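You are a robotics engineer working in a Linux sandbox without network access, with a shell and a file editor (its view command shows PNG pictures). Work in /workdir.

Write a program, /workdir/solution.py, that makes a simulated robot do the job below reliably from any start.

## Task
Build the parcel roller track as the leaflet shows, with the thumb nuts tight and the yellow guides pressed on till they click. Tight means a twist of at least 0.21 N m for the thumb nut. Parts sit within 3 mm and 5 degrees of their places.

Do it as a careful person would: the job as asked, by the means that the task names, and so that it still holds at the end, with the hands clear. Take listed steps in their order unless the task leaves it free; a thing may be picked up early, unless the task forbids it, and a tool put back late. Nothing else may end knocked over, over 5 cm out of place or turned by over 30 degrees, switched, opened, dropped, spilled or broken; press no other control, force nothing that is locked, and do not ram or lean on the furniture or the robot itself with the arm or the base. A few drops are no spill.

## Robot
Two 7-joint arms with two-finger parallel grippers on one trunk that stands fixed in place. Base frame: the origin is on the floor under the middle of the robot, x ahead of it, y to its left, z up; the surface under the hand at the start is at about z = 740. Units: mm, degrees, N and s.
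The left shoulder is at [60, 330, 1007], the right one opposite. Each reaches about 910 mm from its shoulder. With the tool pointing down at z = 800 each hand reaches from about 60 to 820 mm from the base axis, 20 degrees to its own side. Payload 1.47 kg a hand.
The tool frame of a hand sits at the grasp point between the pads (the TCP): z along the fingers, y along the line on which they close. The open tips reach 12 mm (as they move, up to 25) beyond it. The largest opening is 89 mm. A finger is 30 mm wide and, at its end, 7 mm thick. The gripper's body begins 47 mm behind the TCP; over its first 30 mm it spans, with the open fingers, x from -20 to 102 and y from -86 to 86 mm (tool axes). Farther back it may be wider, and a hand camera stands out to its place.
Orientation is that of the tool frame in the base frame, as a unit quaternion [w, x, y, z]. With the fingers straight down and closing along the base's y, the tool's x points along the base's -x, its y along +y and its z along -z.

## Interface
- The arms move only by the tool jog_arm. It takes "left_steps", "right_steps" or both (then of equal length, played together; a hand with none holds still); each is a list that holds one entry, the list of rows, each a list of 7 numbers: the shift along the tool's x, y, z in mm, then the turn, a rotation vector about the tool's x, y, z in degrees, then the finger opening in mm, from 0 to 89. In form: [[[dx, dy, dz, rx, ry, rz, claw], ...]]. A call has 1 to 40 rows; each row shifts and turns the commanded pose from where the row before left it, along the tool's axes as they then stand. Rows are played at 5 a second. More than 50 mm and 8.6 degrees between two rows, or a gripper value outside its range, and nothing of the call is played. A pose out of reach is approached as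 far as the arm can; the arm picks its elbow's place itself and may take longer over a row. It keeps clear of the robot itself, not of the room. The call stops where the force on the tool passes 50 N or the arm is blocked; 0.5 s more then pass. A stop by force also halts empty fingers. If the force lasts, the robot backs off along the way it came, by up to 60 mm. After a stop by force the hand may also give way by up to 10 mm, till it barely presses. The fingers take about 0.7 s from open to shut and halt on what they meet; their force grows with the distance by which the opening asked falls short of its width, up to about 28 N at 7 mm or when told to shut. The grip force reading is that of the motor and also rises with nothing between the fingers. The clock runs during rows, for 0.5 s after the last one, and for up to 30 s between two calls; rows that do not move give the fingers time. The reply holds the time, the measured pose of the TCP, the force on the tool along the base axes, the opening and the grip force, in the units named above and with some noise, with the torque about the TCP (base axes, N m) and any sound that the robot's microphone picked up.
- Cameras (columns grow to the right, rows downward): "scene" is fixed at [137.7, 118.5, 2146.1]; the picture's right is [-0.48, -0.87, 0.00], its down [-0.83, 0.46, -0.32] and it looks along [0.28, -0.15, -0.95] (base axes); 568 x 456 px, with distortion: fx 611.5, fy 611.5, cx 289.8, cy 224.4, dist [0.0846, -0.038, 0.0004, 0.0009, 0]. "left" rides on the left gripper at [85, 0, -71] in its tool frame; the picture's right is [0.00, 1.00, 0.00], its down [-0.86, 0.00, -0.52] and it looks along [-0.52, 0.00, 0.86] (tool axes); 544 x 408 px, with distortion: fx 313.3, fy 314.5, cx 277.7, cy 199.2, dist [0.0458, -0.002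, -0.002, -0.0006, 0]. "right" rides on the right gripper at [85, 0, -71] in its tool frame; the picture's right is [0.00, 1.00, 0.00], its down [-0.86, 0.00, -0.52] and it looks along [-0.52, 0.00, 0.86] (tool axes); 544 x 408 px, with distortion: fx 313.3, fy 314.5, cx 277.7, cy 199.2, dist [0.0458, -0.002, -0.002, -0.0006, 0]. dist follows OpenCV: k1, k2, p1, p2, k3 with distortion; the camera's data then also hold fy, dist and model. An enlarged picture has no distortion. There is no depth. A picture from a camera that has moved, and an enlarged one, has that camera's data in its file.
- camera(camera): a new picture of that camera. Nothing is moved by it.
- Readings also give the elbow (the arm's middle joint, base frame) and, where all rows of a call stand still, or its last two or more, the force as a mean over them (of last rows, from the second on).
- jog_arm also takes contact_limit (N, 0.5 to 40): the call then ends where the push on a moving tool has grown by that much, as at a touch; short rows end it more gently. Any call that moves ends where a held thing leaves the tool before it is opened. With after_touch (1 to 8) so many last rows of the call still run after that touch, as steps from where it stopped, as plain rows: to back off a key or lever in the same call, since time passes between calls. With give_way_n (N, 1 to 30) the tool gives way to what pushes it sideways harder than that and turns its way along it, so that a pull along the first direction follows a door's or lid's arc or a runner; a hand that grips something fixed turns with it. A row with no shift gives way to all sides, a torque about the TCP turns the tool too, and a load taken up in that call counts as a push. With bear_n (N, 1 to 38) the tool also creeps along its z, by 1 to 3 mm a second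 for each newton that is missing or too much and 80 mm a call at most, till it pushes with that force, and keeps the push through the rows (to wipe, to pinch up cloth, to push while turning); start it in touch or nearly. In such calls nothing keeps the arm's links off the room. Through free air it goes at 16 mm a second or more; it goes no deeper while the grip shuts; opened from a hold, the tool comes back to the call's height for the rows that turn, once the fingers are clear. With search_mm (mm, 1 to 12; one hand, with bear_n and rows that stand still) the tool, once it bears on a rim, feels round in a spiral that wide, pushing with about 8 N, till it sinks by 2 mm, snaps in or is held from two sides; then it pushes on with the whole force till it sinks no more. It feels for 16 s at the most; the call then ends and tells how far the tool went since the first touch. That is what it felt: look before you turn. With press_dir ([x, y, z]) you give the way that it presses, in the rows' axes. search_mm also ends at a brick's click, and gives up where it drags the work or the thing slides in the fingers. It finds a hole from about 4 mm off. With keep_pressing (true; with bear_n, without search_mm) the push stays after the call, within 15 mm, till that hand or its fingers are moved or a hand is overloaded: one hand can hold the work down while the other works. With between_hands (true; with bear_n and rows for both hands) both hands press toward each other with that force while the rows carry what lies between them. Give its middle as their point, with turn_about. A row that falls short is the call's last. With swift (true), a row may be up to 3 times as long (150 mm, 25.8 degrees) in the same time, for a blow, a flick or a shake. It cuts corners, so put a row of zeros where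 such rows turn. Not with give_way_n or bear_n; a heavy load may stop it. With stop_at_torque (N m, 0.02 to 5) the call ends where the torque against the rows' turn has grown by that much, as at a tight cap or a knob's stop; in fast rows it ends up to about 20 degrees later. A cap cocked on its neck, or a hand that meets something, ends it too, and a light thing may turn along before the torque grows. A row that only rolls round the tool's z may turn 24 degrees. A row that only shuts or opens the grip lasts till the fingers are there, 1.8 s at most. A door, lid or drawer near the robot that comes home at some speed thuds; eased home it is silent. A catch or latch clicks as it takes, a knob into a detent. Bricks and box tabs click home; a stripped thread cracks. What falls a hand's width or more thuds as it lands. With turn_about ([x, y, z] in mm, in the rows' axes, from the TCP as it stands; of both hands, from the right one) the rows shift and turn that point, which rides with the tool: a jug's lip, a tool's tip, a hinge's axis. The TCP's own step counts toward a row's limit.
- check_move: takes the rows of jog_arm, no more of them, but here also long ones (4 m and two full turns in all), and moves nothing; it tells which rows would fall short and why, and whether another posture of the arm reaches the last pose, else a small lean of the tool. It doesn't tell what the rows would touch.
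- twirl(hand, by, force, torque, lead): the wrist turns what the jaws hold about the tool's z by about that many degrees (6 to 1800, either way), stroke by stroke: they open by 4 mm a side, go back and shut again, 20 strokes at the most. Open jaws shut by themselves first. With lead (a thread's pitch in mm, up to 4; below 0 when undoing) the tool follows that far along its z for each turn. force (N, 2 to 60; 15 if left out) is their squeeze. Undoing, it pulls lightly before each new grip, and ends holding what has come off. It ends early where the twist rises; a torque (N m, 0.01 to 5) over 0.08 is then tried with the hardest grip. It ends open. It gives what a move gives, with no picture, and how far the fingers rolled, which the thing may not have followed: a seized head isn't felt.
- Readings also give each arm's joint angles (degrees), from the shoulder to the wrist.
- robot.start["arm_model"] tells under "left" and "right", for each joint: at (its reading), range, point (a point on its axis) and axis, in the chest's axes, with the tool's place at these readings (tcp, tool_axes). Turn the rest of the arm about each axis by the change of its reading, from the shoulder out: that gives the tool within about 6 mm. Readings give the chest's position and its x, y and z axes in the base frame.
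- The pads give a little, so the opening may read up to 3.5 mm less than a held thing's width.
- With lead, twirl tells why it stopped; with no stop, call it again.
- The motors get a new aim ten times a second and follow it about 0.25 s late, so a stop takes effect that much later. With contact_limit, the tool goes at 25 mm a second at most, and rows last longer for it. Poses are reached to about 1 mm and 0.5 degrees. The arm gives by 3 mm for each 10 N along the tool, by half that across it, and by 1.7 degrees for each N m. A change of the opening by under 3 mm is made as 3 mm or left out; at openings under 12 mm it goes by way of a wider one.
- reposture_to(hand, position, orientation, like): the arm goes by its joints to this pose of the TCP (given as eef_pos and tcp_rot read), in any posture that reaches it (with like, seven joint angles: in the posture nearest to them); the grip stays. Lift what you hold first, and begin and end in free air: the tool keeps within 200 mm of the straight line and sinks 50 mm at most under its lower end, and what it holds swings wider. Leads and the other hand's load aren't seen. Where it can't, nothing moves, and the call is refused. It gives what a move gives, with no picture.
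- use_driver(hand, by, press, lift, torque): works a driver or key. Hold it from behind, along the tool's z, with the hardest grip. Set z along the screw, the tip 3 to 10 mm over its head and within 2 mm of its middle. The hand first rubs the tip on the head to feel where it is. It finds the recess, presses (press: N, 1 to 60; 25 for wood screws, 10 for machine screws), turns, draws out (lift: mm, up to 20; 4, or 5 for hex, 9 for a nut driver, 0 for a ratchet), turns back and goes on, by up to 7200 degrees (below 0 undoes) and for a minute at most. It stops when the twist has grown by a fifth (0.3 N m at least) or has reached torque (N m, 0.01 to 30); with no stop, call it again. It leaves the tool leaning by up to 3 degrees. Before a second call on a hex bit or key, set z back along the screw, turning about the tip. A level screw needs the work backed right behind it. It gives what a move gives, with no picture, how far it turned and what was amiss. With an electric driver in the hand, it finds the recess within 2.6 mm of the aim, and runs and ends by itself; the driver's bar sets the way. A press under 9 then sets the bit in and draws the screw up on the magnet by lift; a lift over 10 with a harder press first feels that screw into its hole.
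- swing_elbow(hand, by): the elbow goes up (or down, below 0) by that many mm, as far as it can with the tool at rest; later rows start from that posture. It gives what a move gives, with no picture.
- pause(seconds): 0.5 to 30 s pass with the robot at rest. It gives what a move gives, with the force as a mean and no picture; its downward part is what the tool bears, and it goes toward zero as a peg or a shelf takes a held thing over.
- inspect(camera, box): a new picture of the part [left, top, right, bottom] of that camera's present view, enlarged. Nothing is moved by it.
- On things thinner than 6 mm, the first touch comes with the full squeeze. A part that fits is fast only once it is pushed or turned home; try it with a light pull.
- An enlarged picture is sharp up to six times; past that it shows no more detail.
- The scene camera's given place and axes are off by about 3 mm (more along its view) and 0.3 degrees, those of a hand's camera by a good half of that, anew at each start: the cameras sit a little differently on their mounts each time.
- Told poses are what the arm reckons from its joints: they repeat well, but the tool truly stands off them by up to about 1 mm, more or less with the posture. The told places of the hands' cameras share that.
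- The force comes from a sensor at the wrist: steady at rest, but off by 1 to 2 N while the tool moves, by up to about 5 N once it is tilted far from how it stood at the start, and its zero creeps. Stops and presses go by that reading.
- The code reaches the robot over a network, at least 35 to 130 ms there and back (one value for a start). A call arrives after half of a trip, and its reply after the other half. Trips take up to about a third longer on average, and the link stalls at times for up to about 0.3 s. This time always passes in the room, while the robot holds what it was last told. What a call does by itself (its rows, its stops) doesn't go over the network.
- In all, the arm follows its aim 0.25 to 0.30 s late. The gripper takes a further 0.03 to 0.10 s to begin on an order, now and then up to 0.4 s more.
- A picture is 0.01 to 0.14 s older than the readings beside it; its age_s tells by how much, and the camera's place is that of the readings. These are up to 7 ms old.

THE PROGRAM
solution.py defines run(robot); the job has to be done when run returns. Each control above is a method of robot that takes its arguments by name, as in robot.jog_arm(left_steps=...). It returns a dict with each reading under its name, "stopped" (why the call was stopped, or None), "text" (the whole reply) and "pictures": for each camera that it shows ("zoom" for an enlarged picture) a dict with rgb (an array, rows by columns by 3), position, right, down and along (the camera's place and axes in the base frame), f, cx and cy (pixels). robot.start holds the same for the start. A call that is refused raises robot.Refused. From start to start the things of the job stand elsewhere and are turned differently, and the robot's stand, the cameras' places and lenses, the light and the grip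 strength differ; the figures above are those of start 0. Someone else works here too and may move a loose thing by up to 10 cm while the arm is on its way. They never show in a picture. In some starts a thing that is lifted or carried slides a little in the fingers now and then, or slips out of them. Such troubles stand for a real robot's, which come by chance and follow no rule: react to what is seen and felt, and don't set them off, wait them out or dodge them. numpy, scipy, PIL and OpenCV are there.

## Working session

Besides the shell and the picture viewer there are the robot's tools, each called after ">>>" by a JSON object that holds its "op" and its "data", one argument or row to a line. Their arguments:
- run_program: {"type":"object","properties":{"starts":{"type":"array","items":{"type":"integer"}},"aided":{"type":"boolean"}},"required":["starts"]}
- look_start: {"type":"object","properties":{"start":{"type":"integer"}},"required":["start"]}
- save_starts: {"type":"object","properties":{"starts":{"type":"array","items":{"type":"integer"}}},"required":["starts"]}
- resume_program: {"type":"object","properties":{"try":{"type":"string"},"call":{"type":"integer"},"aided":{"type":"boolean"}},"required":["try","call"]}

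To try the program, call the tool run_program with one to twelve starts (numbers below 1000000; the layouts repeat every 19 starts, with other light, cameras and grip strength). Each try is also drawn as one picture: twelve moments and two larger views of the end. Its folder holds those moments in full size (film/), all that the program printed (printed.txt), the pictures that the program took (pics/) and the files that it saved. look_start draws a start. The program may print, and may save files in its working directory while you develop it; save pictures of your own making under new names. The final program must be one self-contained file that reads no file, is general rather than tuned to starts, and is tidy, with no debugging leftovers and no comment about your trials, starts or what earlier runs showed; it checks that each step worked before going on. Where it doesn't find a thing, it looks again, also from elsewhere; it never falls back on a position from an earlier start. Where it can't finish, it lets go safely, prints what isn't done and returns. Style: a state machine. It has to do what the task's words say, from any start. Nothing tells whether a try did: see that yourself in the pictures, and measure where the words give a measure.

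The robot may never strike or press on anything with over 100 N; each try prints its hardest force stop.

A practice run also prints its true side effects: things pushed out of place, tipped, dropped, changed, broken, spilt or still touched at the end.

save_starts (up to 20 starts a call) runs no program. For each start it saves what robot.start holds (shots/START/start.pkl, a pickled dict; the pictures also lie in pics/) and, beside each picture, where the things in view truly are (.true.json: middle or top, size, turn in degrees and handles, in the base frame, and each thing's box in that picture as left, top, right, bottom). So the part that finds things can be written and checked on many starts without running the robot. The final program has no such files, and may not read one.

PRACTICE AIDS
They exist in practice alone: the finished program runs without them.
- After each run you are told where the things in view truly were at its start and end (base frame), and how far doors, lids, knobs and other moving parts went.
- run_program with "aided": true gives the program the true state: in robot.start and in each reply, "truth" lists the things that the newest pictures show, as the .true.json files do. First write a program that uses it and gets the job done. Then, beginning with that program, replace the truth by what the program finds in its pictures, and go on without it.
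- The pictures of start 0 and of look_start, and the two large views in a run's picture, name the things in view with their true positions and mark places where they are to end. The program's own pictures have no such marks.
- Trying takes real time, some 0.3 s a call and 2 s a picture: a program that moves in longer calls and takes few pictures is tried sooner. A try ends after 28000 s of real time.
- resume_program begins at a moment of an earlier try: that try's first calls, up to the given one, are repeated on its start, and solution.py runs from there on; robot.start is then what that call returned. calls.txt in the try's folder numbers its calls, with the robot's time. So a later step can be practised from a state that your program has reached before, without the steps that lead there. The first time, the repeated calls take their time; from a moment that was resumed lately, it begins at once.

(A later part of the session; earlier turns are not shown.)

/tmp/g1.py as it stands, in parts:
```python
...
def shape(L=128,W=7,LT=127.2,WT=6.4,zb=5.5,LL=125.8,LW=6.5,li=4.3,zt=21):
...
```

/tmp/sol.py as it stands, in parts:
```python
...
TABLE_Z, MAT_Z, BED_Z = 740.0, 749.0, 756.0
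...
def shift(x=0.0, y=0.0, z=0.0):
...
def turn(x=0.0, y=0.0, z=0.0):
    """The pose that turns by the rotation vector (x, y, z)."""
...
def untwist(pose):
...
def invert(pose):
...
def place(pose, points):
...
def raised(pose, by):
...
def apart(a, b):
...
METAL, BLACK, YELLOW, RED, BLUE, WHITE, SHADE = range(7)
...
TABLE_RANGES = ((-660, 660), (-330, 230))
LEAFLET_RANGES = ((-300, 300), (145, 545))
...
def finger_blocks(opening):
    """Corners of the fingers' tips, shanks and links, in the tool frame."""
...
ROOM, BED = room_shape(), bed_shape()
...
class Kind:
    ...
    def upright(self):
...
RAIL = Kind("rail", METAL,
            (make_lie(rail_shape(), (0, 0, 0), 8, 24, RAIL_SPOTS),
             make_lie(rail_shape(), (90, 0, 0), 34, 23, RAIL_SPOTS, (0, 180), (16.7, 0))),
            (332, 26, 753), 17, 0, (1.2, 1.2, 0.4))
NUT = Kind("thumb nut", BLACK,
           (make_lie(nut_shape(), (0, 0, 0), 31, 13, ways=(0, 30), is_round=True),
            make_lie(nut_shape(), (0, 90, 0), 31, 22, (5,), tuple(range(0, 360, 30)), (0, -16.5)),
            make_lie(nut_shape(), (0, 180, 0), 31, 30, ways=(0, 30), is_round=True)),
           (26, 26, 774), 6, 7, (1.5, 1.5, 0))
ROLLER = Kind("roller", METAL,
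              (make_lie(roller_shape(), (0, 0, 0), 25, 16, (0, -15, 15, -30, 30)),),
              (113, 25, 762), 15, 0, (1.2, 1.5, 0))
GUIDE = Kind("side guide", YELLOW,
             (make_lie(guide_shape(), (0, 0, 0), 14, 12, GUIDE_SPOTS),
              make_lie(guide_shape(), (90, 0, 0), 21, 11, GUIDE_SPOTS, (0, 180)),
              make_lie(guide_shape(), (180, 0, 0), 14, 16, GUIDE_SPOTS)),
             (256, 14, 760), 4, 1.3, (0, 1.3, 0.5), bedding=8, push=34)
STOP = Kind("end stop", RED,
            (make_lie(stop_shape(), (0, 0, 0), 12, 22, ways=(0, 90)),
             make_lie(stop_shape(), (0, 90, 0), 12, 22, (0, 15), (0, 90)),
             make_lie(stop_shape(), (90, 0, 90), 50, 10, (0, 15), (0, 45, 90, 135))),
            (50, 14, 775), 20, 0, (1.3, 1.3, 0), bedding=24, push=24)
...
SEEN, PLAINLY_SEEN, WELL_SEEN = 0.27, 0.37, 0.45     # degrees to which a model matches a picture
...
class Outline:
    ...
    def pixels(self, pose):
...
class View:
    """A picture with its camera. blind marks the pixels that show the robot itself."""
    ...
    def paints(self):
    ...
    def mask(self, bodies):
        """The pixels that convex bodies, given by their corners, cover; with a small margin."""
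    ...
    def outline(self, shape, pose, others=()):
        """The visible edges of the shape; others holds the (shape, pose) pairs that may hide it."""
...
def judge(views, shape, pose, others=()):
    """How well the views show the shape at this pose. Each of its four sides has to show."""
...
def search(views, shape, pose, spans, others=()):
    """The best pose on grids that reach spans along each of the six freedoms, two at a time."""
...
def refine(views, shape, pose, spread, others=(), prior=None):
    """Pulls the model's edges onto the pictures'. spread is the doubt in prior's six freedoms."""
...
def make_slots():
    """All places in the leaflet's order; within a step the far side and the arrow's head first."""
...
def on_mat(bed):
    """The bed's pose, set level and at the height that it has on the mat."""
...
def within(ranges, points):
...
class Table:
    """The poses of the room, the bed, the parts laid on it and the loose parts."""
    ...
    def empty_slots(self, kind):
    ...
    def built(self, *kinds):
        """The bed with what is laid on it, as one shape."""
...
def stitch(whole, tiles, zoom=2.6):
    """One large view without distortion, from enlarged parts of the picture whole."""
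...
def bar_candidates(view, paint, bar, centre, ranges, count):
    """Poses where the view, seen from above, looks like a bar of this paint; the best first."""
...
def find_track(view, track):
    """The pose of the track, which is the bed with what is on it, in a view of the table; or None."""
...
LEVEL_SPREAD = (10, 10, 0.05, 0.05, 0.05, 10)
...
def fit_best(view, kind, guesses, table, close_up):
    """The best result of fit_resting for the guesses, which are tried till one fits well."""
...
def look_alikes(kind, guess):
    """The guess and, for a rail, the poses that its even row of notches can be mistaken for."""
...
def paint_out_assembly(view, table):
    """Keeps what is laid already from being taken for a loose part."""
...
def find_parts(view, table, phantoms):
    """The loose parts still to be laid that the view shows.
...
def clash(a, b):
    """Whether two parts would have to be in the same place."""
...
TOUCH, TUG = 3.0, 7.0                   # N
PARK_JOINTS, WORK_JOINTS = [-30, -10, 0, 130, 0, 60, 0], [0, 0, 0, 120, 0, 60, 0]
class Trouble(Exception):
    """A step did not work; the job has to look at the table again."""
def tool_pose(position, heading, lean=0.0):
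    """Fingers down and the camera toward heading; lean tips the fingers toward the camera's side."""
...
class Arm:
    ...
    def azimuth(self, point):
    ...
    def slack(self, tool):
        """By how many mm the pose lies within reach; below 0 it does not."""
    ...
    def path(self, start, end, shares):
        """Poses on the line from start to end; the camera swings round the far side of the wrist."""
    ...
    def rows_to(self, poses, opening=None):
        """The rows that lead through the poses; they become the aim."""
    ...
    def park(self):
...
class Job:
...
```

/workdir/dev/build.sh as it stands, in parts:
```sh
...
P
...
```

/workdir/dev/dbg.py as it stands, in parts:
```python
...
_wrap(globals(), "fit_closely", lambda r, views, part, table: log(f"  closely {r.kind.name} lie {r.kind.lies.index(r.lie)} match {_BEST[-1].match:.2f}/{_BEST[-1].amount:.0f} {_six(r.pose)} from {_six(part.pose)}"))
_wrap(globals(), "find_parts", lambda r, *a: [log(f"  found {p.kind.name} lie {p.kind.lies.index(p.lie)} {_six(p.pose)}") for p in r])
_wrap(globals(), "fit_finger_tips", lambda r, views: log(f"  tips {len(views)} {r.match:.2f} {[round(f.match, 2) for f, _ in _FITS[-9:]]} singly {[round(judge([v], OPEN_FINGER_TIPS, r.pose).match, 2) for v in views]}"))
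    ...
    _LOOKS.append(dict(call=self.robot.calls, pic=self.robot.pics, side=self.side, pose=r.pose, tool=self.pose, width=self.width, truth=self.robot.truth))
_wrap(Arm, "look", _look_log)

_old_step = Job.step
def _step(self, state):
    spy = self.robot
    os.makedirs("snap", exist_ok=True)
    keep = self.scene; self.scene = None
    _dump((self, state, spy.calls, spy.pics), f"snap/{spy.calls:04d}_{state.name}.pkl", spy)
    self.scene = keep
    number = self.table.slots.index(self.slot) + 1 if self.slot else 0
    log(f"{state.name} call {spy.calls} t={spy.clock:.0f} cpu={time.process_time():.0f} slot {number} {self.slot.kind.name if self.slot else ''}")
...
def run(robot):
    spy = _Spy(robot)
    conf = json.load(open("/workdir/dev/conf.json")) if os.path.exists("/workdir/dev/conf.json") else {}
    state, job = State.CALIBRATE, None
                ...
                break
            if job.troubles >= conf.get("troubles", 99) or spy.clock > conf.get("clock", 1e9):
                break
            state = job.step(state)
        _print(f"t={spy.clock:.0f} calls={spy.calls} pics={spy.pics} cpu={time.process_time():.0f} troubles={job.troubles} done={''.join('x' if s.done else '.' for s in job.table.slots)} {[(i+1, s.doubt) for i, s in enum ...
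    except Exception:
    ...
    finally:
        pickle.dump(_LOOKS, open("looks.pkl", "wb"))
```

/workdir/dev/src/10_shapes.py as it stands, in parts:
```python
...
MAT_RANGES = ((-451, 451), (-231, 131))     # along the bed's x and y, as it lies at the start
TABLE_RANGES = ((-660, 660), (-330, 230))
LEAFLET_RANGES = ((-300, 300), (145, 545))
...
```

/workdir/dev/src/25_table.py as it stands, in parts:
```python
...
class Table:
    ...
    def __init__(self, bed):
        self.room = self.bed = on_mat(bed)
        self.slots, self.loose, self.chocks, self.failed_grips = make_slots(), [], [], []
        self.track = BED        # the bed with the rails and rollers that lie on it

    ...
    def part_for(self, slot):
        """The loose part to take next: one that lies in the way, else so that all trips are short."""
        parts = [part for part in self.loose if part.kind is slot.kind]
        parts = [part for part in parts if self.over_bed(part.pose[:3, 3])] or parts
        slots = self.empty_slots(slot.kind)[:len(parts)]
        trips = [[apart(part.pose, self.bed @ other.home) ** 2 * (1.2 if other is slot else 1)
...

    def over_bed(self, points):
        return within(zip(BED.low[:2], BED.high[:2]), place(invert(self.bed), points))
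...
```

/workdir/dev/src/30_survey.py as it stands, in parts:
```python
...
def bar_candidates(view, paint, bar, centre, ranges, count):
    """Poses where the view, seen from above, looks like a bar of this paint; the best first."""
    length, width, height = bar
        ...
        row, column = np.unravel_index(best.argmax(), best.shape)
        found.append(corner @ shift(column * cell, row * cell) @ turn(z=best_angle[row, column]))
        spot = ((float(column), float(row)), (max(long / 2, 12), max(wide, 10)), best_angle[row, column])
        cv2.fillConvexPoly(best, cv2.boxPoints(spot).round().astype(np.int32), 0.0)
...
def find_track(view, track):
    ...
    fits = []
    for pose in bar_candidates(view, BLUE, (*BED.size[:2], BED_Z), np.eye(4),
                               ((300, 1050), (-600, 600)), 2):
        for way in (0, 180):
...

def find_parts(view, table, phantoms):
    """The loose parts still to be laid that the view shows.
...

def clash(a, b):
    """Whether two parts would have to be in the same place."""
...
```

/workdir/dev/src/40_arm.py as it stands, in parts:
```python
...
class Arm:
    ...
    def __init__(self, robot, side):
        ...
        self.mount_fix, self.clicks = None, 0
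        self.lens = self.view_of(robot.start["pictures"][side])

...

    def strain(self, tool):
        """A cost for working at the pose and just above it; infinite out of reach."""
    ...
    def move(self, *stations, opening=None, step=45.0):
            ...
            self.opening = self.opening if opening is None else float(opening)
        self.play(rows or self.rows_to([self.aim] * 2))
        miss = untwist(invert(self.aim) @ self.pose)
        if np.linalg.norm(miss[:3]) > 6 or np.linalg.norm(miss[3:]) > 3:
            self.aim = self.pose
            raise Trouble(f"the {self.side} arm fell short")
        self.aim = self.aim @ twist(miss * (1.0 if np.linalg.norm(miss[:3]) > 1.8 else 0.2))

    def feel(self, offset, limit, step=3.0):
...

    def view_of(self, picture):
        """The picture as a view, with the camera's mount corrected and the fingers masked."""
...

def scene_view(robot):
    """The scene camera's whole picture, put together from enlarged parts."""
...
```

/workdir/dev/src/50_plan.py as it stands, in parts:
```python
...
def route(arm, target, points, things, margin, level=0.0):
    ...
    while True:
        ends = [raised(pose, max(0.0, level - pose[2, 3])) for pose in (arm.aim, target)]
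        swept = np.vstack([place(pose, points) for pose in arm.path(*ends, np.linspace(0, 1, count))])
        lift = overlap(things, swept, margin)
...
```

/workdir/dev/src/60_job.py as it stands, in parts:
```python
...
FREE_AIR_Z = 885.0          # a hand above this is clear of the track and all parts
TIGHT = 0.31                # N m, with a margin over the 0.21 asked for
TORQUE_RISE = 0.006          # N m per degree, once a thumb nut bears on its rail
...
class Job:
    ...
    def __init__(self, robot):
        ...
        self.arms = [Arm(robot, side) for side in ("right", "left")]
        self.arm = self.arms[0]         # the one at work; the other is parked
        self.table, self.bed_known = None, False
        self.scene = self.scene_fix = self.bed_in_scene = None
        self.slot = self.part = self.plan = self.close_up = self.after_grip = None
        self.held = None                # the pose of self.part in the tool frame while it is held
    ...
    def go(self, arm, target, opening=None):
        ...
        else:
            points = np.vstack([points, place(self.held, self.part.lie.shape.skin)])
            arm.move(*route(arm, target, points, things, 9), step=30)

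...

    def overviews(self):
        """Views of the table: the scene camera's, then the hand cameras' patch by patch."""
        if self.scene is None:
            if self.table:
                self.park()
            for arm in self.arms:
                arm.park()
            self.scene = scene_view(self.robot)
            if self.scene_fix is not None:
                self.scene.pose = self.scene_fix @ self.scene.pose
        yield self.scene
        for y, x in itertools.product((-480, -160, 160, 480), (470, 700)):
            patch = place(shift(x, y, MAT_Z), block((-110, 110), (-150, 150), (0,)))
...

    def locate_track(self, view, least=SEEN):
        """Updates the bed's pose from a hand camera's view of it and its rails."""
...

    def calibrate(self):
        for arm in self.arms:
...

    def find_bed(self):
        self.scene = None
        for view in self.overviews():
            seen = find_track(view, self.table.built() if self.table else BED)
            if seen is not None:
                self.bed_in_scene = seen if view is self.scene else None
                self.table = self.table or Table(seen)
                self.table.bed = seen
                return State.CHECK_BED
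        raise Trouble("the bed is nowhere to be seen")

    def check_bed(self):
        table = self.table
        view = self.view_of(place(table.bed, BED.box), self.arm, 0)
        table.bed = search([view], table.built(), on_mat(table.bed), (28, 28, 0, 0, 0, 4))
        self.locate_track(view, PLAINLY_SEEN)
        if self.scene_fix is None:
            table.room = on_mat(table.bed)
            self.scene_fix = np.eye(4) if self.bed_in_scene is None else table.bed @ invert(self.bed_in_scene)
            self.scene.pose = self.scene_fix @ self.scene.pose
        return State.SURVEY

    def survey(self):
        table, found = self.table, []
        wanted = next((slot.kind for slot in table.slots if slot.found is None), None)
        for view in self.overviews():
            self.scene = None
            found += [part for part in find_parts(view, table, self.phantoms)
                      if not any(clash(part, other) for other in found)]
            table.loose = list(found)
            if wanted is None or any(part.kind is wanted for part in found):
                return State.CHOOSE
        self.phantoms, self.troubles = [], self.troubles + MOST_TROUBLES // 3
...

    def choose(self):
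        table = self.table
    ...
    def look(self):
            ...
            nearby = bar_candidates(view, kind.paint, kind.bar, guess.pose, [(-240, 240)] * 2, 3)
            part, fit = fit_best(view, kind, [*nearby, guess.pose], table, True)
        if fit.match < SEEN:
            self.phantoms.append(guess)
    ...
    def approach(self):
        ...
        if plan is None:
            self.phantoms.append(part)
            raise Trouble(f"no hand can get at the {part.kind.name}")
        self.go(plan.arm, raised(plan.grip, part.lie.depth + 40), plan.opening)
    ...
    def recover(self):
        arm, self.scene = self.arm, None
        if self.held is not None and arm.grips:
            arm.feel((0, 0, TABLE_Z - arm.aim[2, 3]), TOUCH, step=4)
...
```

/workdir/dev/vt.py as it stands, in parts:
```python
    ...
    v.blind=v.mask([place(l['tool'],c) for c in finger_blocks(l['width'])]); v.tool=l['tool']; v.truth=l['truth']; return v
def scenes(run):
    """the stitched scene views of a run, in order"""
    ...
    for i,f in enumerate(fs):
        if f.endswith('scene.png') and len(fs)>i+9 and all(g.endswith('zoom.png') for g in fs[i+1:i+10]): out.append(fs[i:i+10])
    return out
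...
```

```bash
cd /workdir; rm -rf /tmp/src_024; cp -r dev/src /tmp/src_024; cat > /tmp/e.py <<'P'
import sys; sys.path.insert(0,'/workdir/dev')
from ed import *
sub("TABLE_RANGES = ((-660, 660), (-330, 230))","TABLE_RANGES = ((-660, 660), (-262, 230))")
# candidates with scores
sub('''    """Poses where the view, seen from above, looks like a bar of this paint; the best first."""''',
    '''    """(likeness, pose) pairs where the view, from above, looks like a bar of this paint; best first."""''')
sub('''        found.append(corner @ shift(column * cell, row * cell) @ turn(z=best_angle[row, column]))
''','''        found.append((best.max(), corner @ shift(column * cell, row * cell) @ turn(z=best_angle[row, column])))
''')
sub('''    for pose in bar_candidates(view, BLUE, (*BED.size[:2], BED_Z), np.eye(4),
                               ((300, 1050), (-600, 600)), 2):''','''    for _, pose in bar_candidates(view, BLUE, (*BED.size[:2], BED_Z), np.eye(4),
                                  ((300, 1050), (-600, 600)), 2):''')
between("def find_parts(view, table, phantoms):","def clash(a, b):",'''def find_parts(views, table, phantoms, known):
    """The loose parts still to be laid, as (sureness, part) pairs; known holds those seen before.

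    What is found is painted out, so that it is not taken for something else. phantoms holds
    parts that a closer look did not bear out.
    """
    found = []
    for view in views:
        paint_out_assembly(view, table)
    for kind in (GUIDE, STOP, RAIL, NUT, ROLLER):
        wanted = len(table.empty_slots(kind))
        rated = [(sureness, part) for sureness, part in known if part.kind is kind]
        guesses = [(likeness, guess, view) for view in views if len(surest(rated, WELL_SEEN)) < wanted
                   for likeness, guess in bar_candidates(view, kind.paint, kind.bar, table.room,
                                                         TABLE_RANGES, wanted + 10)]
        for _, guess, view in sorted(guesses, key=lambda entry: -entry[0])[:2 * wanted + 10]:
            if len(surest(rated, WELL_SEEN)) >= wanted:
                break
            part, fit = fit_best(view, kind, look_alikes(kind, guess), table, False)
            printed = within(LEAFLET_RANGES, place(invert(table.room), part.pose[:3, 3]))
            doubts = printed + sum(p.kind is kind and apart(p.pose, part.pose) < 15 for p in phantoms)
            if fit.amount > 10 and table.spans(part):
                rated.append((fit.match * 0.5 ** doubts, part))
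        found += surest(rated, 0.2)[:wanted]
        for view, (_, part) in itertools.product(views, surest(rated, PLAINLY_SEEN)[:wanted]):
            view.paints[view.mask([place(part.pose, part.lie.shape.corners)]) > 0] = 0.0
    return found


def surest(rated, least):
    """Of (sureness, part) pairs those above least that do not clash, the surest first."""
    chosen = []
    for sureness, part in sorted(rated, key=lambda entry: -entry[0]):
        if sureness > least and not any(clash(part, other) for _, other in chosen):
            chosen.append((sureness, part))
    return chosen


''')
sub('''    def over_bed(self, points):''','''    def spans(self, part):
        """Whether the part is over the table."""
        return within(TABLE_RANGES, place(invert(self.room), part.pose[:3, 3]))

    def over_bed(self, points):''')
sub('''        self.slots, self.loose, self.chocks, self.failed_grips = make_slots(), [], [], []
''','''        self.slots, self.loose, self.chocks = make_slots(), [], []
        self.failed_grips, self.awkward = [], []    # poses of the tool, and of parts that gave trouble
''')
sub('''        """The loose part to take next: one that lies in the way, else so that all trips are short."""
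        parts = [part for part in self.loose if part.kind is slot.kind]
        parts = [part for part in parts if self.over_bed(part.pose[:3, 3])] or parts
''','''        """The loose part to take next.

        Parts that gave trouble come last and those on the bed first; else all trips are kept short.
        """
        ranks = {part: (sum(apart(part.pose, pose) < 15 for pose in self.awkward),
                        not self.over_bed(part.pose[:3, 3]))
                 for part in self.loose if part.kind is slot.kind}
        parts = [part for part, rank in ranks.items() if rank == min(ranks.values())]
''')
# arm
sub('''        self.lens = self.view_of(robot.start["pictures"][side])''','''        self.lens = self.corrected(View(robot.start["pictures"][side]))''')
between("    def view_of(self, picture):","    def calibrate(self):",'''    def corrected(self, view):
        """The view of its camera, with the camera's mount corrected and the fingers masked."""
        if self.mount_fix is not None:
            view.pose = view.pose @ self.mount_fix
        view.blind |= view.mask([place(self.pose, corners) for corners in finger_blocks(self.width)])
        return view

    def picture(self):
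        return self.robot.camera(camera=self.side)["pictures"][self.side]

    def look(self):
        return self.corrected(View(self.picture()))

    def vantage(self, centre, ahead, aside, height, heading):
        """The tool's pose for a wide view of the table; aside and heading count toward its own side."""
        outward = np.sign(self.shoulder[1])
        return tool_pose(centre + (ahead, outward * aside, height), outward * heading, 33)

    def overview(self, vantage):
        """From its park, takes an enlarged view at the vantage and goes back."""
        self.reposture(vantage, WORK_JOINTS)
        view = self.corrected(enlarged_view(self.robot, self.side))
        self.park()
        return view

''')
between("def scene_view(robot):",None,'''def enlarged_view(robot, camera):
    """A camera's whole picture, put together from enlarged parts."""
    whole = robot.camera(camera=camera)["pictures"][camera]
    height, width = whole["rgb"].shape[:2]
    boxes = [[round(left * width), round(top * height),
              round((left + 0.375) * width), round((top + 0.375) * height)]
             for left, top in itertools.product((0.0, 0.3125, 0.625), repeat=2)]
    return stitch(whole, [robot.inspect(camera=camera, box=box)["pictures"]["zoom"] for box in boxes])
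''')
sub('''        self.play(rows or self.rows_to([self.aim] * 2))
        miss = untwist(invert(self.aim) @ self.pose)
        if np.linalg.norm(miss[:3]) > 6 or np.linalg.norm(miss[3:]) > 3:
            self.aim = self.pose
            raise Trouble(f"the {self.side} arm fell short")
''','''        self.play(rows or self.rows_to([self.aim] * 2))
        miss = untwist(invert(self.aim) @ self.pose)
        if np.linalg.norm(miss[:3]) > 6 or np.linalg.norm(miss[3:]) > 3:
            if np.linalg.norm(self.force) < TUG:
                self.aim = self.pose
            raise Trouble(f"the {self.side} arm fell short")
''')
sub('''    def strain(self, tool):''','''    def drawn_in(self, tool):
        """The pose, moved toward the shoulder by as much as it lies out of reach."""
        back = np.clip(1.5 * (3 - self.slack(tool)), 0, 30)
        return shift(*place(turn(z=self.azimuth(tool[:3, 3])), (-back, 0, 0))) @ tool

    def strain(self, tool):''')
sub('''        ends = [raised(pose, max(0.0, level - pose[2, 3])) for pose in (arm.aim, target)]
''','''        ends = [arm.drawn_in(raised(pose, level - pose[2, 3])) if level > pose[2, 3] else pose
                for pose in (arm.aim, target)]
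''')
# job
sub('''            points = np.vstack([points, place(self.held, self.part.lie.shape.skin)])
''','''            points = np.vstack([points, *(place(turn(y=swing) @ self.held, self.part.lie.shape.skin)
                                          for swing in (-SWING, SWING))])
''')
sub('''TIGHT = 0.31 ''','''SWING = 5.0                 # by which a carried part may turn between the pads
VANTAGES = ((-210, 250, 510, 0), (-140, 430, 380, 20), (-140, 90, 380, -20))
TIGHT = 0.31 ''')
sub('''        self.scene = self.scene_fix = self.bed_in_scene = None
''','')
between("    def overviews(self):","    def locate_track(",'''    def overviews(self):
        """Sets of views of the whole table: both hands' from several places, then the scene camera's."""
        self.park()
        for arm in self.arms:
            arm.park()
        centre = self.table.room[:3, 3] if self.table else np.array([WORK_X, 0.0, BED_Z])
        for spot in VANTAGES:
            poses = {arm: arm.vantage(centre, *spot) for arm in self.arms}
            yield (arm.overview(pose) for arm, pose in poses.items() if arm.slack(pose) > 5)
        yield [enlarged_view(self.robot, "scene")]

''')
sub('''SWING = 5.0 ''','''WORK_X = 650.0              # how far ahead the bed is looked for first
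SWING = 5.0 ''')
between("    def find_bed(self):","    def choose(self):",'''    def find_bed(self):
        for view in itertools.chain.from_iterable(self.overviews()):
            seen = find_track(view, self.table.built() if self.table else BED)
            if seen is not None:
                self.table = self.table or Table(seen)
                self.table.bed = seen
                return State.CHECK_BED
        raise Trouble("the bed is nowhere to be seen")

    def check_bed(self):
        table = self.table
        view = self.view_of(place(table.bed, BED.box), self.arm, 0)
        table.bed = search([view], table.built(), on_mat(table.bed), (28, 28, 0, 0, 0, 4))
        self.locate_track(view, PLAINLY_SEEN)
        if self.slot is None:
            table.room = on_mat(table.bed)
        return State.SURVEY

    def survey(self):
        table, found = self.table, []
        wanted = [slot.kind for slot in table.slots if slot.found is None]
        for views in self.overviews() if wanted else ():
            found = find_parts(list(views), table, self.phantoms, found)
            if sum(sureness > PLAINLY_SEEN for sureness, _ in found) == len(wanted):
                break
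        table.loose = [part for _, part in found]
        if wanted and not any(part.kind is wanted[0] for part in table.loose):
            self.phantoms, self.troubles = [], self.troubles + MOST_TROUBLES // 3
            raise Trouble(f"no {wanted[0].name} is to be seen")
        return State.CHOOSE

''')
sub('''            part, fit = fit_best(view, kind, [*nearby, guess.pose], table, True)
        if fit.match < SEEN:''','''            part, fit = fit_best(view, kind, [*(pose for _, pose in nearby), guess.pose], table, True)
        if fit.match < SEEN or not table.spans(part):''')
sub('''            self.phantoms.append(part)
            raise Trouble(f"no hand can get at''','''            self.table.awkward.append(part.pose)
            raise Trouble(f"no hand can get at''')
sub('''        self.phantoms.append(part)
        raise Trouble(f"the {part.kind.name} is held fast")''','''        self.table.awkward.append(part.pose)
        raise Trouble(f"the {part.kind.name} is held fast")''')
sub('''        arm, self.scene = self.arm, None
''','''        arm = self.arm
''')
# overlay
sub('''    keep = self.scene; self.scene = None
''','')
sub('''    self.scene = keep
''','')
sub('''[log(f"  found {p.kind.name} lie {p.kind.lies.index(p.lie)} {_six(p.pose)}") for p in r])''','''[log(f"  found {p.kind.name} {s:.2f} lie {p.kind.lies.index(p.lie)} {_six(p.pose)}") for s, p in r] + [log("  found ---")])''')
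sub('''_wrap(Arm, "look", _look_log)
''','''_wrap(Arm, "look", _look_log)
_OVER = []
def _over_log(r, self, *a):
    _OVER.append(dict(call=self.robot.calls, pic=self.robot.pics, side=self.side, pose=r.pose, blind=np.packbits(r.blind), truth=self.robot.truth))
_wrap(Arm, "overview", _over_log)
''')
sub('''        pickle.dump(_LOOKS, open("looks.pkl", "wb"))''','''        pickle.dump(_LOOKS, open("looks.pkl", "wb"))
        pickle.dump(_OVER, open("over.pkl", "wb"))''')
sub('''            if job.troubles >= conf''','''            if conf.get("survey_only") and state is State.CHOOSE:
                break
            if job.troubles >= conf''')
sub('''{job.troubles} done={''.join('x' if s.done else '.' for s in job.table.slots)} {[(i+1, s.doubt) for i, s in enumerate(job.table.slots) if s.doubt]}")''','''{job.troubles} done={''.join('x' if s.done else '.' for s in job.table.slots)} {[(i+1, s.doubt) for i, s in enumerate(job.table.slots) if s.doubt]}")''')
P
python /tmp/e.py; echo '{"troubles": 3, "clock": 1900, "survey_only": 1}' > dev/conf.json; dev/build.sh dev/dbg.py; ls runs/024_start35/pics | head -30
```

```text
2233 solution.py
000_left.json
000_left.png
000_right.json
000_right.png
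000_scene.json
000_scene.png
007_left.json
007_left.png
009_left.json
009_left.png
011_left.json
011_left.png
018_right.json
018_right.png
020_right.json
020_right.png
022_right.json
022_right.png
026_scene.json
026_scene.png
027_zoom.json
027_zoom.png
028_zoom.json
028_zoom.png
029_zoom.json
029_zoom.png
030_zoom.json
030_zoom.png
031_zoom.json
031_zoom.png
```

```bash
cd /workdir; cat > /tmp/x1.py <<'P'
_run0=run
def run(robot):
    _run0(robot)
    r=robot.reposture_to(hand="right",position=[600,-300,950],orientation=[0,1,0,0],like=WORK_JOINTS)
    for name,rows in (("out",[[40,0,0,0,0,0,89]]*6),("back",[[-40,0,0,0,0,0,89]]*6),("both",[[40,0,0,0,0,0,89]]*6+[[-40,0,0,0,0,0,89]]*6)):
        r=robot.jog_arm(right_steps=[rows]); log(name+' '+str(r["right_eef_pos"])+str(r["stopped"])+' | '+r["text"][:500])
P
dev/build.sh dev/dbg.py /tmp/x1.py
```

```text
2241 solution.py
```

>>> {"op": "run_program", "data": {
  "starts": [26,33],
  "aided": true
}}

```text
start 26: the program ran to its end; ended at 104 s after 89 calls; force stops 0; side effects: none; picture: runs/025_start26/film.png
truly, at the start (base frame, mm): notched rail middle [585.0, -355.0, 766.0], turned 0.0 degrees; notched rail middle [585.0, -415.0, 766.0], turned 0.0 degrees; steel roller middle [673.0, 120.0, 761.0], turned -90.0 degrees; steel roller middle [497.0, 120.0, 761.0], turned -90.0 degrees; steel roller middle [673.0, 178.0, 761.0], turned -90.0 degrees; steel roller middle [497.0, 178.0, 761.0], turned -90.0 degrees; steel roller middle [673.0, 236.0, 761.0], turned -90.0 degrees; steel roller middle [497.0, 236.0, 761.0], turned -90.0 degrees; steel roller middle [673.0, 294.0, 761.0], turned -90.0 degrees; end stop middle [470.0, -260.0, 780.0], turned -90.0 degrees; side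 guide middle [585.0, -475.0, 759.0], turned 0.0 degrees; side guide middle [585.0, -527.0, 759.0], turned 0.0 degrees; thumb nut middle [511.0, 51.0, 767.0], turned -32.0 degrees; thumb nut middle [467.0, -109.0, 767.0], turned -141.0 degrees; thumb nut middle [450.0, -184.0, 767.0], turned 83.0 degrees; thumb nut middle [751.0, -177.0, 767.0], turned -174.0 degrees
truly, at the end (base frame, mm): notched rail middle [585.0, -355.0, 766.0], turned 0.0 degrees; notched rail middle [585.0, -415.0, 766.0], turned 0.0 degrees; steel roller middle [673.0, 120.0, 761.0], turned -90.0 degrees; steel roller middle [497.0, 120.0, 761.0], turned -90.0 degrees; steel roller middle [673.0, 178.0, 761.0], turned -90.0 degrees; steel roller middle [497.0, 178.0, 761.0], turned -90.0 degrees; steel roller middle [673.0, 236.0, 761.0], turned -90.0 degrees; steel roller middle [497.0, 236.0, 761.0], turned -90.0 degrees; steel roller middle [673.0, 294.0, 761.0], turned -90.0 degrees; end stop middle [470.0, -260.0, 780.0], turned -90.0 degrees; side guide middle [585.0, -475.0, 759.0], turned 0.0 degrees; side guide middle [585.0, -527.0, 759.0], turned 0.0 degrees; thumb nut middle [511.0, 51.0, 767.0], turned -32.0 degrees; thumb nut middle [467.0, -109.0, 767.0], turned -141.0 degrees; thumb nut middle [450.0, -184.0, 767.0], turned 83.0 degrees; thumb nut middle [751.0, -177.0, 767.0], turned -174.0 degrees
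t=89 calls=85 pics=57 cpu=31 troubles=0 done=................ []

start 33: the program ran to its end; ended at 95 s after 65 calls; force stops 0; side effects: none; picture: runs/025_start33/film.png
truly, at the start (base frame, mm): notched rail middle [585.0, -305.0, 766.0], turned 0.0 degrees; notched rail middle [585.0, -365.0, 766.0], turned 0.0 degrees; steel roller middle [673.0, 170.0, 761.0], turned -90.0 degrees; steel roller middle [497.0, 170.0, 761.0], turned -90.0 degrees; steel roller middle [673.0, 228.0, 761.0], turned -90.0 degrees; steel roller middle [497.0, 228.0, 761.0], turned -90.0 degrees; steel roller middle [673.0, 286.0, 761.0], turned -90.0 degrees; steel roller middle [497.0, 286.0, 761.0], turned -90.0 degrees; steel roller middle [673.0, 344.0, 761.0], turned -90.0 degrees; end stop middle [470.0, -210.0, 780.0], turned -90.0 degrees; side guide middle [585.0, -425.0, 759.0], turned 0.0 degrees; side guide middle [499.0, -527.0, 759.0], turned 150.0 degrees; thumb nut middle [419.0, -81.0, 767.0], turned 133.0 degrees; thumb nut middle [506.0, -87.0, 767.0], turned -96.0 degrees; thumb nut middle [408.0, -14.0, 767.0], turned -45.0 degrees; thumb nut middle [518.0, -34.0, 767.0], turned 16.0 degrees
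truly, at the end (base frame, mm): notched rail middle [585.0, -305.0, 766.0], turned 0.0 degrees; notched rail middle [585.0, -365.0, 766.0], turned 0.0 degrees; steel roller middle [673.0, 170.0, 761.0], turned -90.0 degrees; steel roller middle [497.0, 170.0, 761.0], turned -90.0 degrees; steel roller middle [673.0, 228.0, 761.0], turned -90.0 degrees; steel roller middle [497.0, 228.0, 761.0], turned -90.0 degrees; steel roller middle [673.0, 286.0, 761.0], turned -90.0 degrees; steel roller middle [497.0, 286.0, 761.0], turned -90.0 degrees; steel roller middle [673.0, 344.0, 761.0], turned -90.0 degrees; end stop middle [470.0, -210.0, 780.0], turned -90.0 degrees; side guide middle [585.0, -425.0, 759.0], turned 0.0 degrees; side guide middle [499.0, -527.0, 759.0], turned 150.0 degrees; thumb nut middle [419.0, -81.0, 767.0], turned 133.0 degrees; thumb nut middle [506.0, -87.0, 767.0], turned -96.0 degrees; thumb nut middle [408.0, -14.0, 767.0], turned -45.0 degrees; thumb nut middle [518.0, -34.0, 767.0], turned 16.0 degrees
t=67 calls=61 pics=37 cpu=23 troubles=0 done=................ []
```

```bash
cd /workdir; sed -n '/^FIND_BED/,$p' runs/025_start26/log.txt | cut -c1-620 | grep -v 'camera'; grep found runs/025_start33/log.txt; cat >> dev/vt.py <<'P'
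def overs(run):
    """the hand overviews of a run"""
    L=pickle.load(open(f'/workdir/runs/{run}/over.pkl','rb')); S=scenes(run,'(left|right)'); out=[]
    for l,fs in zip(L,S):
        v=stitch(load(fs[0]),[load(f) for f in fs[1:]]); v.pose=l['pose']; v.blind=np.unpackbits(l['blind'])[:v.blind.size].reshape(v.blind.shape); v.call=l['call']; v.truth=l['truth']; out.append(v)
    return out
P
sed -i "s/^def scenes(run):/def scenes(run,cam='scene'):/; s/if f.endswith('scene.png') and len/if re.search(cam+'.png',f) and len/" dev/vt.py
cat > /tmp/v3.py <<'P'
import sys; sys.path.insert(0,'/workdir/dev')
from vt import *
run='025_start26'
job,_=snap(run,999)
V=overs(run); print(len(V))
sheet([draw(v,[],1) for v in V[1:5]],2,cell=(950,720))
P
python /tmp/v3.py
```

```text
FIND_BED call 20 t=36 cpu=3 slot 0 
   #21 t=37.5 reposture_to r n=0  p=[440.3, -249.9, 1266.1] F=[-0.2, -0.4, 0.0] T=[0.04, -0.02, 0.02] w=88.8  
   #32 t=40.4 reposture_to r n=0  p=[260.1, -520.2, 999.3] F=[0.0, 0.2, -0.2] T=[-0.03, 0.01, -0.01] w=88.8  
CHECK_BED call 32 t=40 cpu=5 slot 0 
   #33 t=44.5 reposture_to r n=0  p=[509.8, -164.7, 959.8] F=[0.2, 0.0, 0.0] T=[-0.01, 0.02, -0.01] w=88.8  
   #34 t=47.1 jog_arm r n=6  p=[625.8, -120.2, 970.4] F=[0.1, -0.1, 0.3] T=[0.0, 0.0, 0.0] w=88.8  
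  track match 0.59/221 change [-0.43, 0.82, 0.66, -0.0, 0.0, -0.07] bed [634.7, -119.4, 756.7, -0.0, 0.0, -90.1]
SURVEY call 35 t=47 cpu=5 slot 0 
   #36 t=49.4 jog_arm r n=6  p=[509.5, -162.7, 960.1] F=[0.1, 0.3, 0.1] T=[-0.04, -0.01, -0.01] w=88.8  
   #37 t=52.0 reposture_to r n=0  p=[260.8, -519.7, 999.6] F=[0.1, 0.0, -0.1] T=[0.0, 0.01, -0.01] w=88.8  
   #38 t=53.4 reposture_to r n=0  p=[425.6, -368.2, 1266.0] F=[-0.1, -0.2, 0.0] T=[0.02, -0.01, 0.01] w=88.8  
   #49 t=55.7 reposture_to r n=0  p=[260.7, -519.7, 999.3] F=[0.2, -0.5, -0.2] T=[0.06, 0.02, -0.01] w=88.8  
   #50 t=58.3 reposture_to l n=0  p=[424.8, 131.5, 1265.3] F=[0.0, 0.1, 0.2] T=[0.0, 0.03, 0.0] w=88.8  
   #61 t=61.7 reposture_to l n=0  p=[260.2, 520.1, 1000.3] F=[0.3, -0.2, 0.4] T=[0.03, 0.05, 0.01] w=88.8  
  found side guide 0.67 lie 0 [582.7, -474.8, 759.5, 0.0, 0.0, 0.0]
  found side guide 0.66 lie 0 [582.9, -526.7, 759.5, 0.0, 0.0, 0.0]
  found end stop 0.75 lie 0 [468.2, -259.4, 780.0, -0.0, 0.0, -0.1]
  found rail 0.62 lie 0 [582.9, -354.8, 766.0, -0.0, 0.0, -0.0]
  found rail 0.58 lie 0 [583.0, -414.8, 766.0, -0.0, 0.0, 0.0]
  found thumb nut 0.86 lie 0 [511.1, 50.7, 767.5, -0.0, -0.0, -61.7]
  found thumb nut 0.82 lie 0 [465.7, -108.5, 767.5, 0.0, -0.0, -109.1]
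  found thumb nut 0.76 lie 0 [448.6, -183.4, 767.5, -0.0, -0.0, -66.5]
  found thumb nut 0.72 lie 0 [751.9, -177.0, 767.5, 0.0, -0.0, -85.6]
  found roller 0.59 lie 0 [496.0, 120.8, 761.5, 0.0, 0.0, 0.0]
  found roller 0.49 lie 0 [674.4, 121.0, 761.5, 0.0, -0.0, 0.3]
  found roller 0.48 lie 0 [496.9, 235.7, 761.5, 0.0, 0.0, 0.3]
  found roller 0.41 lie 0 [497.1, 177.5, 761.5, -0.0, 0.0, 0.2]
  found roller 0.33 lie 0 [672.6, 235.8, 761.6, 0.0, -0.0, 0.3]
  found roller 0.33 lie 0 [672.6, 177.9, 761.6, -0.0, -0.0, -0.1]
  found roller 0.29 lie 0 [673.3, 295.3, 761.6, -0.0, -0.0, 1.6]
  found ---
   #62 t=81.6 reposture_to r n=0  p=[495.7, -549.2, 1135.8] F=[-0.1, -0.3, -0.1] T=[0.04, -0.02, 0.02] w=88.8  
   #73 t=83.9 reposture_to r n=0  p=[260.5, -519.5, 1000.1] F=[-0.1, -0.1, 0.4] T=[0.01, 0.0, -0.02] w=88.8  
   #74 t=86.3 reposture_to l n=0  p=[494.5, 311.4, 1136.3] F=[0.2, 0.4, 0.3] T=[-0.08, 0.05, -0.01] w=88.8  
   #85 t=88.7 reposture_to l n=0  p=[258.5, 521.4, 999.8] F=[0.4, 0.4, 0.5] T=[-0.05, 0.07, 0.0] w=88.8  
  found side guide 0.67 lie 0 [582.7, -474.8, 759.5, 0.0, 0.0, 0.0]
  found side guide 0.66 lie 0 [582.9, -526.7, 759.5, 0.0, 0.0, 0.0]
  found end stop 0.75 lie 0 [468.2, -259.4, 780.0, -0.0, 0.0, -0.1]
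  found rail 0.62 lie 0 [582.9, -354.8, 766.0, -0.0, 0.0, -0.0]
  found rail 0.58 lie 0 [583.0, -414.8, 766.0, -0.0, 0.0, 0.0]
  found thumb nut 0.86 lie 0 [511.1, 50.7, 767.5, -0.0, -0.0, -61.7]
  found thumb nut 0.82 lie 0 [465.7, -108.5, 767.5, 0.0, -0.0, -109.1]
  found thumb nut 0.76 lie 0 [448.6, -183.4, 767.5, -0.0, -0.0, -66.5]
  found thumb nut 0.72 lie 0 [751.9, -177.0, 767.5, 0.0, -0.0, -85.6]
  found roller 0.59 lie 0 [496.0, 120.8, 761.5, 0.0, 0.0, 0.0]
  found roller 0.49 lie 0 [674.4, 121.0, 761.5, 0.0, -0.0, 0.3]
  found roller 0.48 lie 0 [496.9, 235.7, 761.5, 0.0, 0.0, 0.3]
  found roller 0.47 lie 0 [497.1, 177.9, 761.5, -0.0, -0.0, -0.0]
  found roller 0.41 lie 0 [672.8, 294.2, 761.5, 0.0, -0.0, -0.1]
  found roller 0.41 lie 0 [672.8, 236.1, 761.5, -0.0, -0.0, -0.1]
  found roller 0.41 lie 0 [672.8, 178.0, 761.5, 0.0, -0.0, -0.1]
  found ---
out [755.8, -301.7, 948.5]None | clock: 97.9
left_eef_pos: [259.7, 520.6, 999.6]
left_tcp_rot: [0.001, 0.966, 0.258, 0.001]
left_contact_force: [0.5, 0.1, 0.5]
left_wrist_torque: [-0.02, 0.07, 0.01]
left_width: 88.8
left_finger_force: 0.0
left_joint angles: [-41.8, -40.6, -1.6, 146.2, -1.0, 74.4, -12.8]
left_elbow: [-53.9, 229.9, 1263.9]
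right_eef_pos: [755.8, -301.7, 948.5]
right_tcp_rot: [-0.001, 1.0, 0.0, -0.001]
right_contact_force: [0.4, -0.1, -0.3]
right_wrist_torque: [0.01, 0.06, -0.01]
right_width: 88.8
right_finger_for
back [517.1, -299.6, 949.3]None | clock: 100.7
left_eef_pos: [259.7, 520.9, 999.7]
left_tcp_rot: [0.001, 0.966, 0.258, 0.001]
left_contact_force: [0.3, -0.1, 0.5]
left_wrist_torque: [0.01, 0.03, 0.0]
left_width: 88.8
left_finger_force: 0.0
left_joint angles: [-41.8, -40.6, -1.6, 146.1, -1.0, 74.4, -12.8]
left_elbow: [-53.0, 231.0, 1264.0]
right_eef_pos: [517.1, -299.6, 949.3]
right_tcp_rot: [-0.001, 1.0, 0.0, -0.001]
right_contact_force: [-0.1, 0.0, 0.1]
right_wrist_torque: [0.0, -0.01, -0.01]
right_width: 88.8
right_finger_forc
both [515.6, -299.9, 949.2]None | clock: 104.2
left_eef_pos: [259.7, 520.9, 999.8]
left_tcp_rot: [0.001, 0.966, 0.258, 0.0]
left_contact_force: [0.1, 0.1, 0.4]
left_wrist_torque: [-0.03, 0.02, 0.01]
left_width: 88.8
left_finger_force: 0.1
left_joint angles: [-41.8, -40.6, -1.6, 146.1, -1.0, 74.5, -12.8]
left_elbow: [-53.0, 231.0, 1264.0]
right_eef_pos: [515.6, -299.9, 949.2]
right_tcp_rot: [-0.001, 1.0, 0.001, 0.001]
right_contact_force: [0.0, -0.1, 0.0]
right_wrist_torque: [0.02, 0.03, -0.01]
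right_width: 88.8
right_finger_forc
  found side guide 0.61 lie 0 [587.2, -424.2, 759.5, 0.0, -0.0, 0.2]
  found side guide 0.51 lie 0 [501.5, -527.7, 758.5, -0.1, 3.6, -29.7]
  found end stop 0.73 lie 0 [471.0, -209.2, 780.0, 0.0, -0.0, 0.3]
  found rail 0.62 lie 0 [587.0, -364.1, 766.0, -0.0, 0.0, 0.3]
  found rail 0.61 lie 0 [586.5, -304.0, 766.0, -0.0, -0.0, 0.3]
  found thumb nut 0.83 lie 0 [518.6, -33.7, 767.5, -0.0, 0.0, -75.3]
  found thumb nut 0.81 lie 0 [506.7, -86.1, 767.5, -0.0, -0.0, -64.9]
  found thumb nut 0.80 lie 0 [419.5, -80.7, 767.5, -0.0, -0.0, -76.7]
  found thumb nut 0.74 lie 0 [408.7, -13.6, 767.5, 0.0, 0.0, -76.4]
  found roller 0.60 lie 0 [496.6, 171.0, 761.5, 0.0, 0.0, 0.6]
  found roller 0.53 lie 0 [497.5, 228.2, 761.5, -0.0, 0.0, 0.0]
  found roller 0.52 lie 0 [497.4, 286.4, 761.5, 0.0, 0.0, 0.0]
  found roller 0.48 lie 0 [672.9, 172.3, 761.5, 0.0, -0.0, 0.6]
  found roller 0.47 lie 0 [673.3, 286.6, 761.5, 0.0, -0.0, 0.1]
  found roller 0.46 lie 0 [673.3, 228.5, 761.5, -0.0, -0.0, 0.1]
  found roller 0.45 lie 0 [673.2, 344.6, 761.5, -0.0, -0.0, -0.0]
  found ---
5
```

View /workdir/view/a.png

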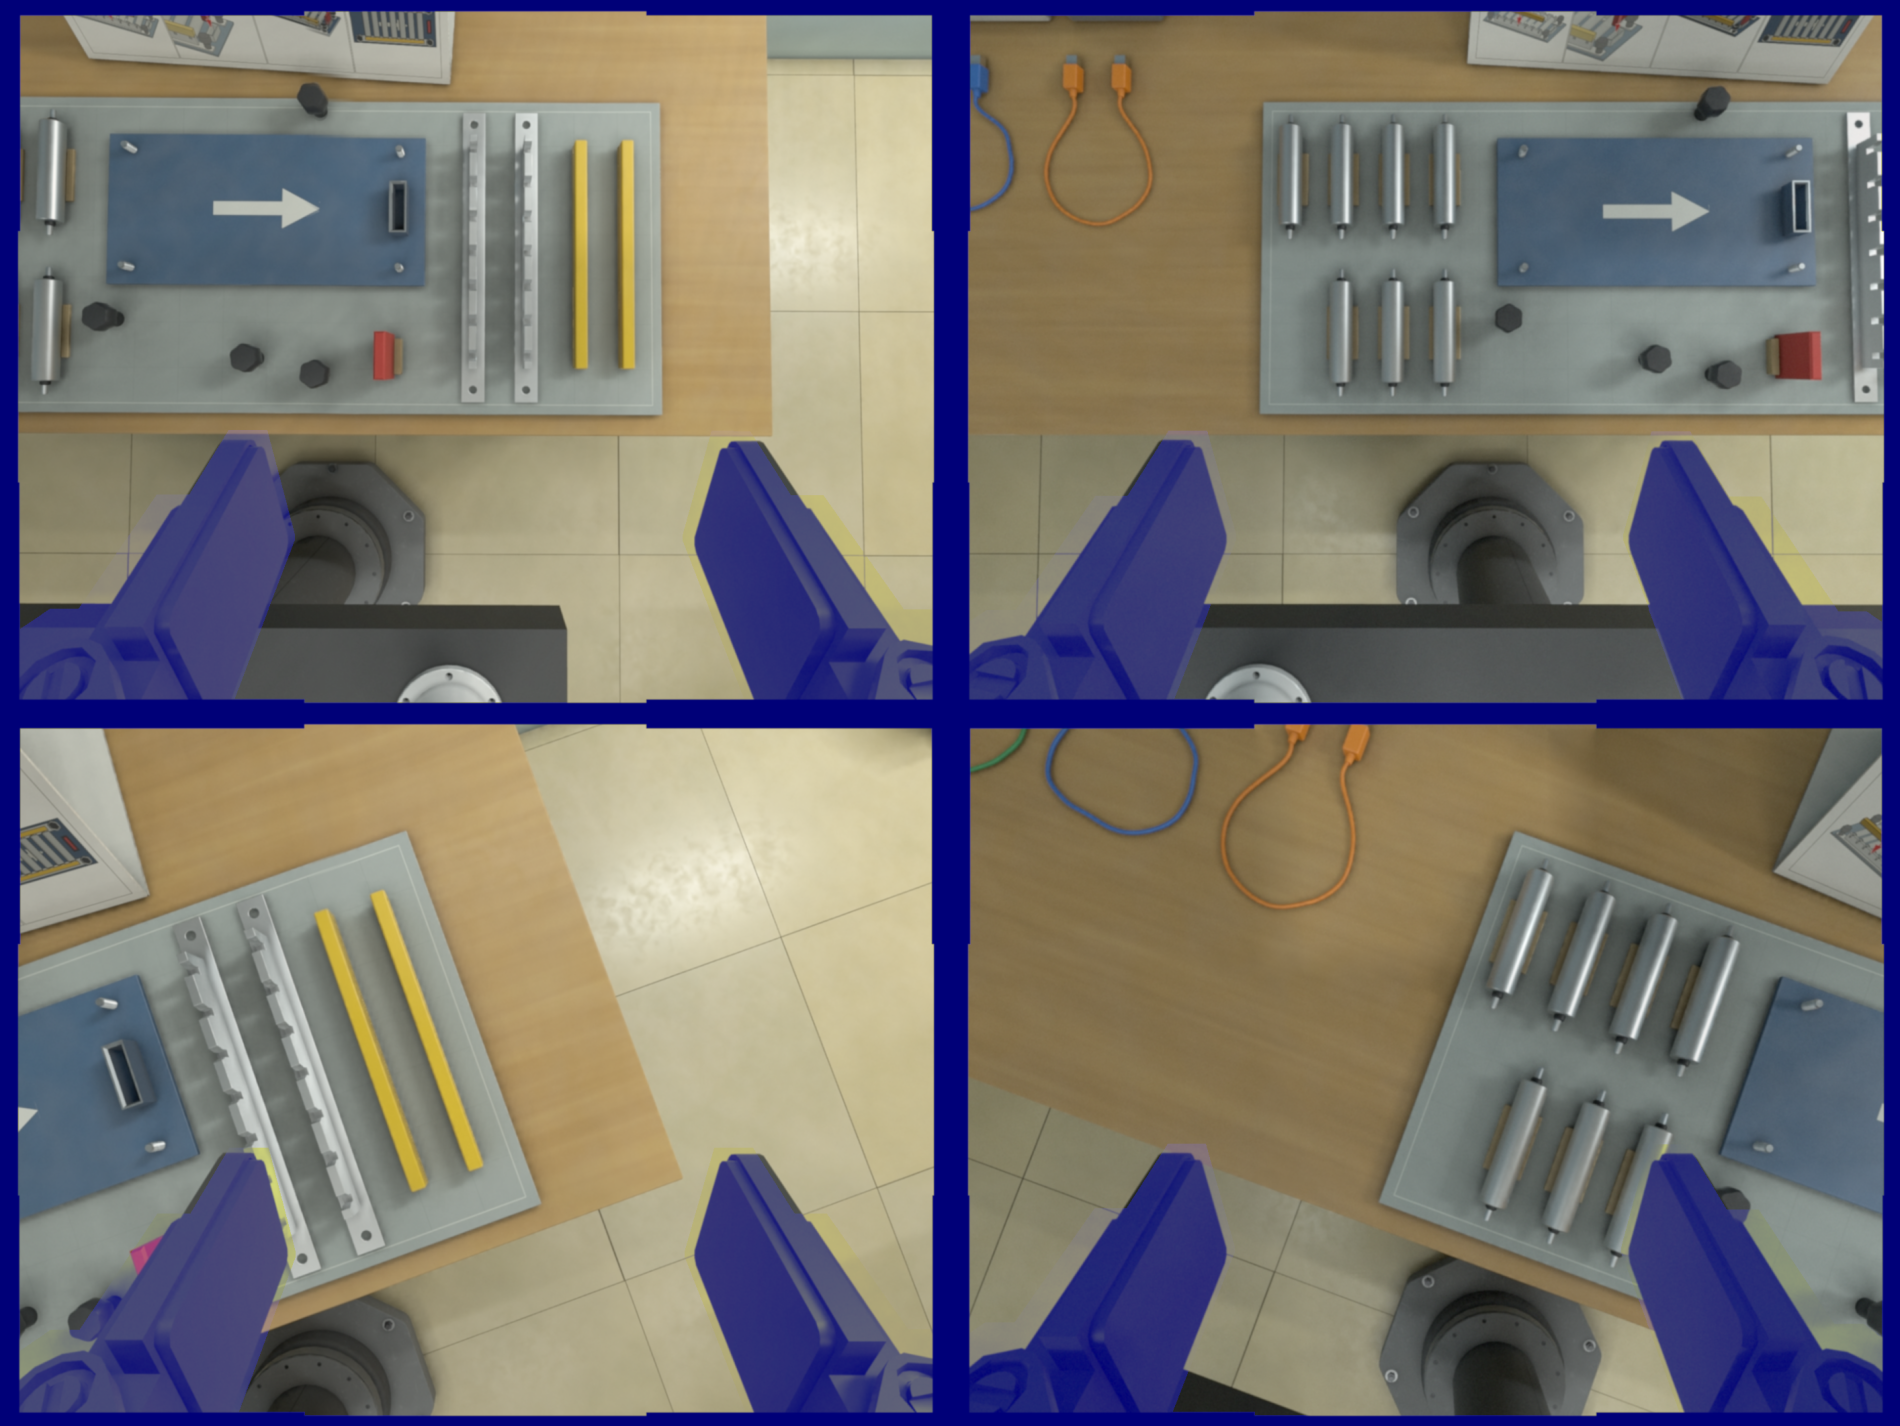

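```bash
cd /workdir; cat > /tmp/v3.py <<'P'
import sys; sys.path.insert(0,'/workdir/dev')
from vt import *
run='025_start26'
V=overs(run); v=V[2]
items=[(ROLLER.upright.shape,shift(x,y,761.5)) for x,y in ((672.6,235.8),(672.6,177.9),(673.3,295.3),(674.4,121),(497.1,177.5),(496,120.8))]
items=[(s,refine([v],s,p,LEVEL_SPREAD).pose) for s,p in items]
print([round(judge([v],s,p).match,2) for s,p in items])
a=draw(v,items,3,crop=12)
allp=np.vstack([v.outline(s,p).pixels(p) for s,p in items]); lo=(allp.min(0)-12).astype(int); hi=(allp.max(0)+12).astype(int)
m=v.paints[lo[1]:hi[1],lo[0]:hi[0]][...,[METAL,BLACK,WHITE]]*255; m[...,2]=0
sheet([a,cv2.resize(m.astype(np.uint8),None,fx=3,fy=3)],2)
P
python /tmp/v3.py
```

```text
[0.33, 0.32, 0.37, 0.32, 0.4, 0.48]
```

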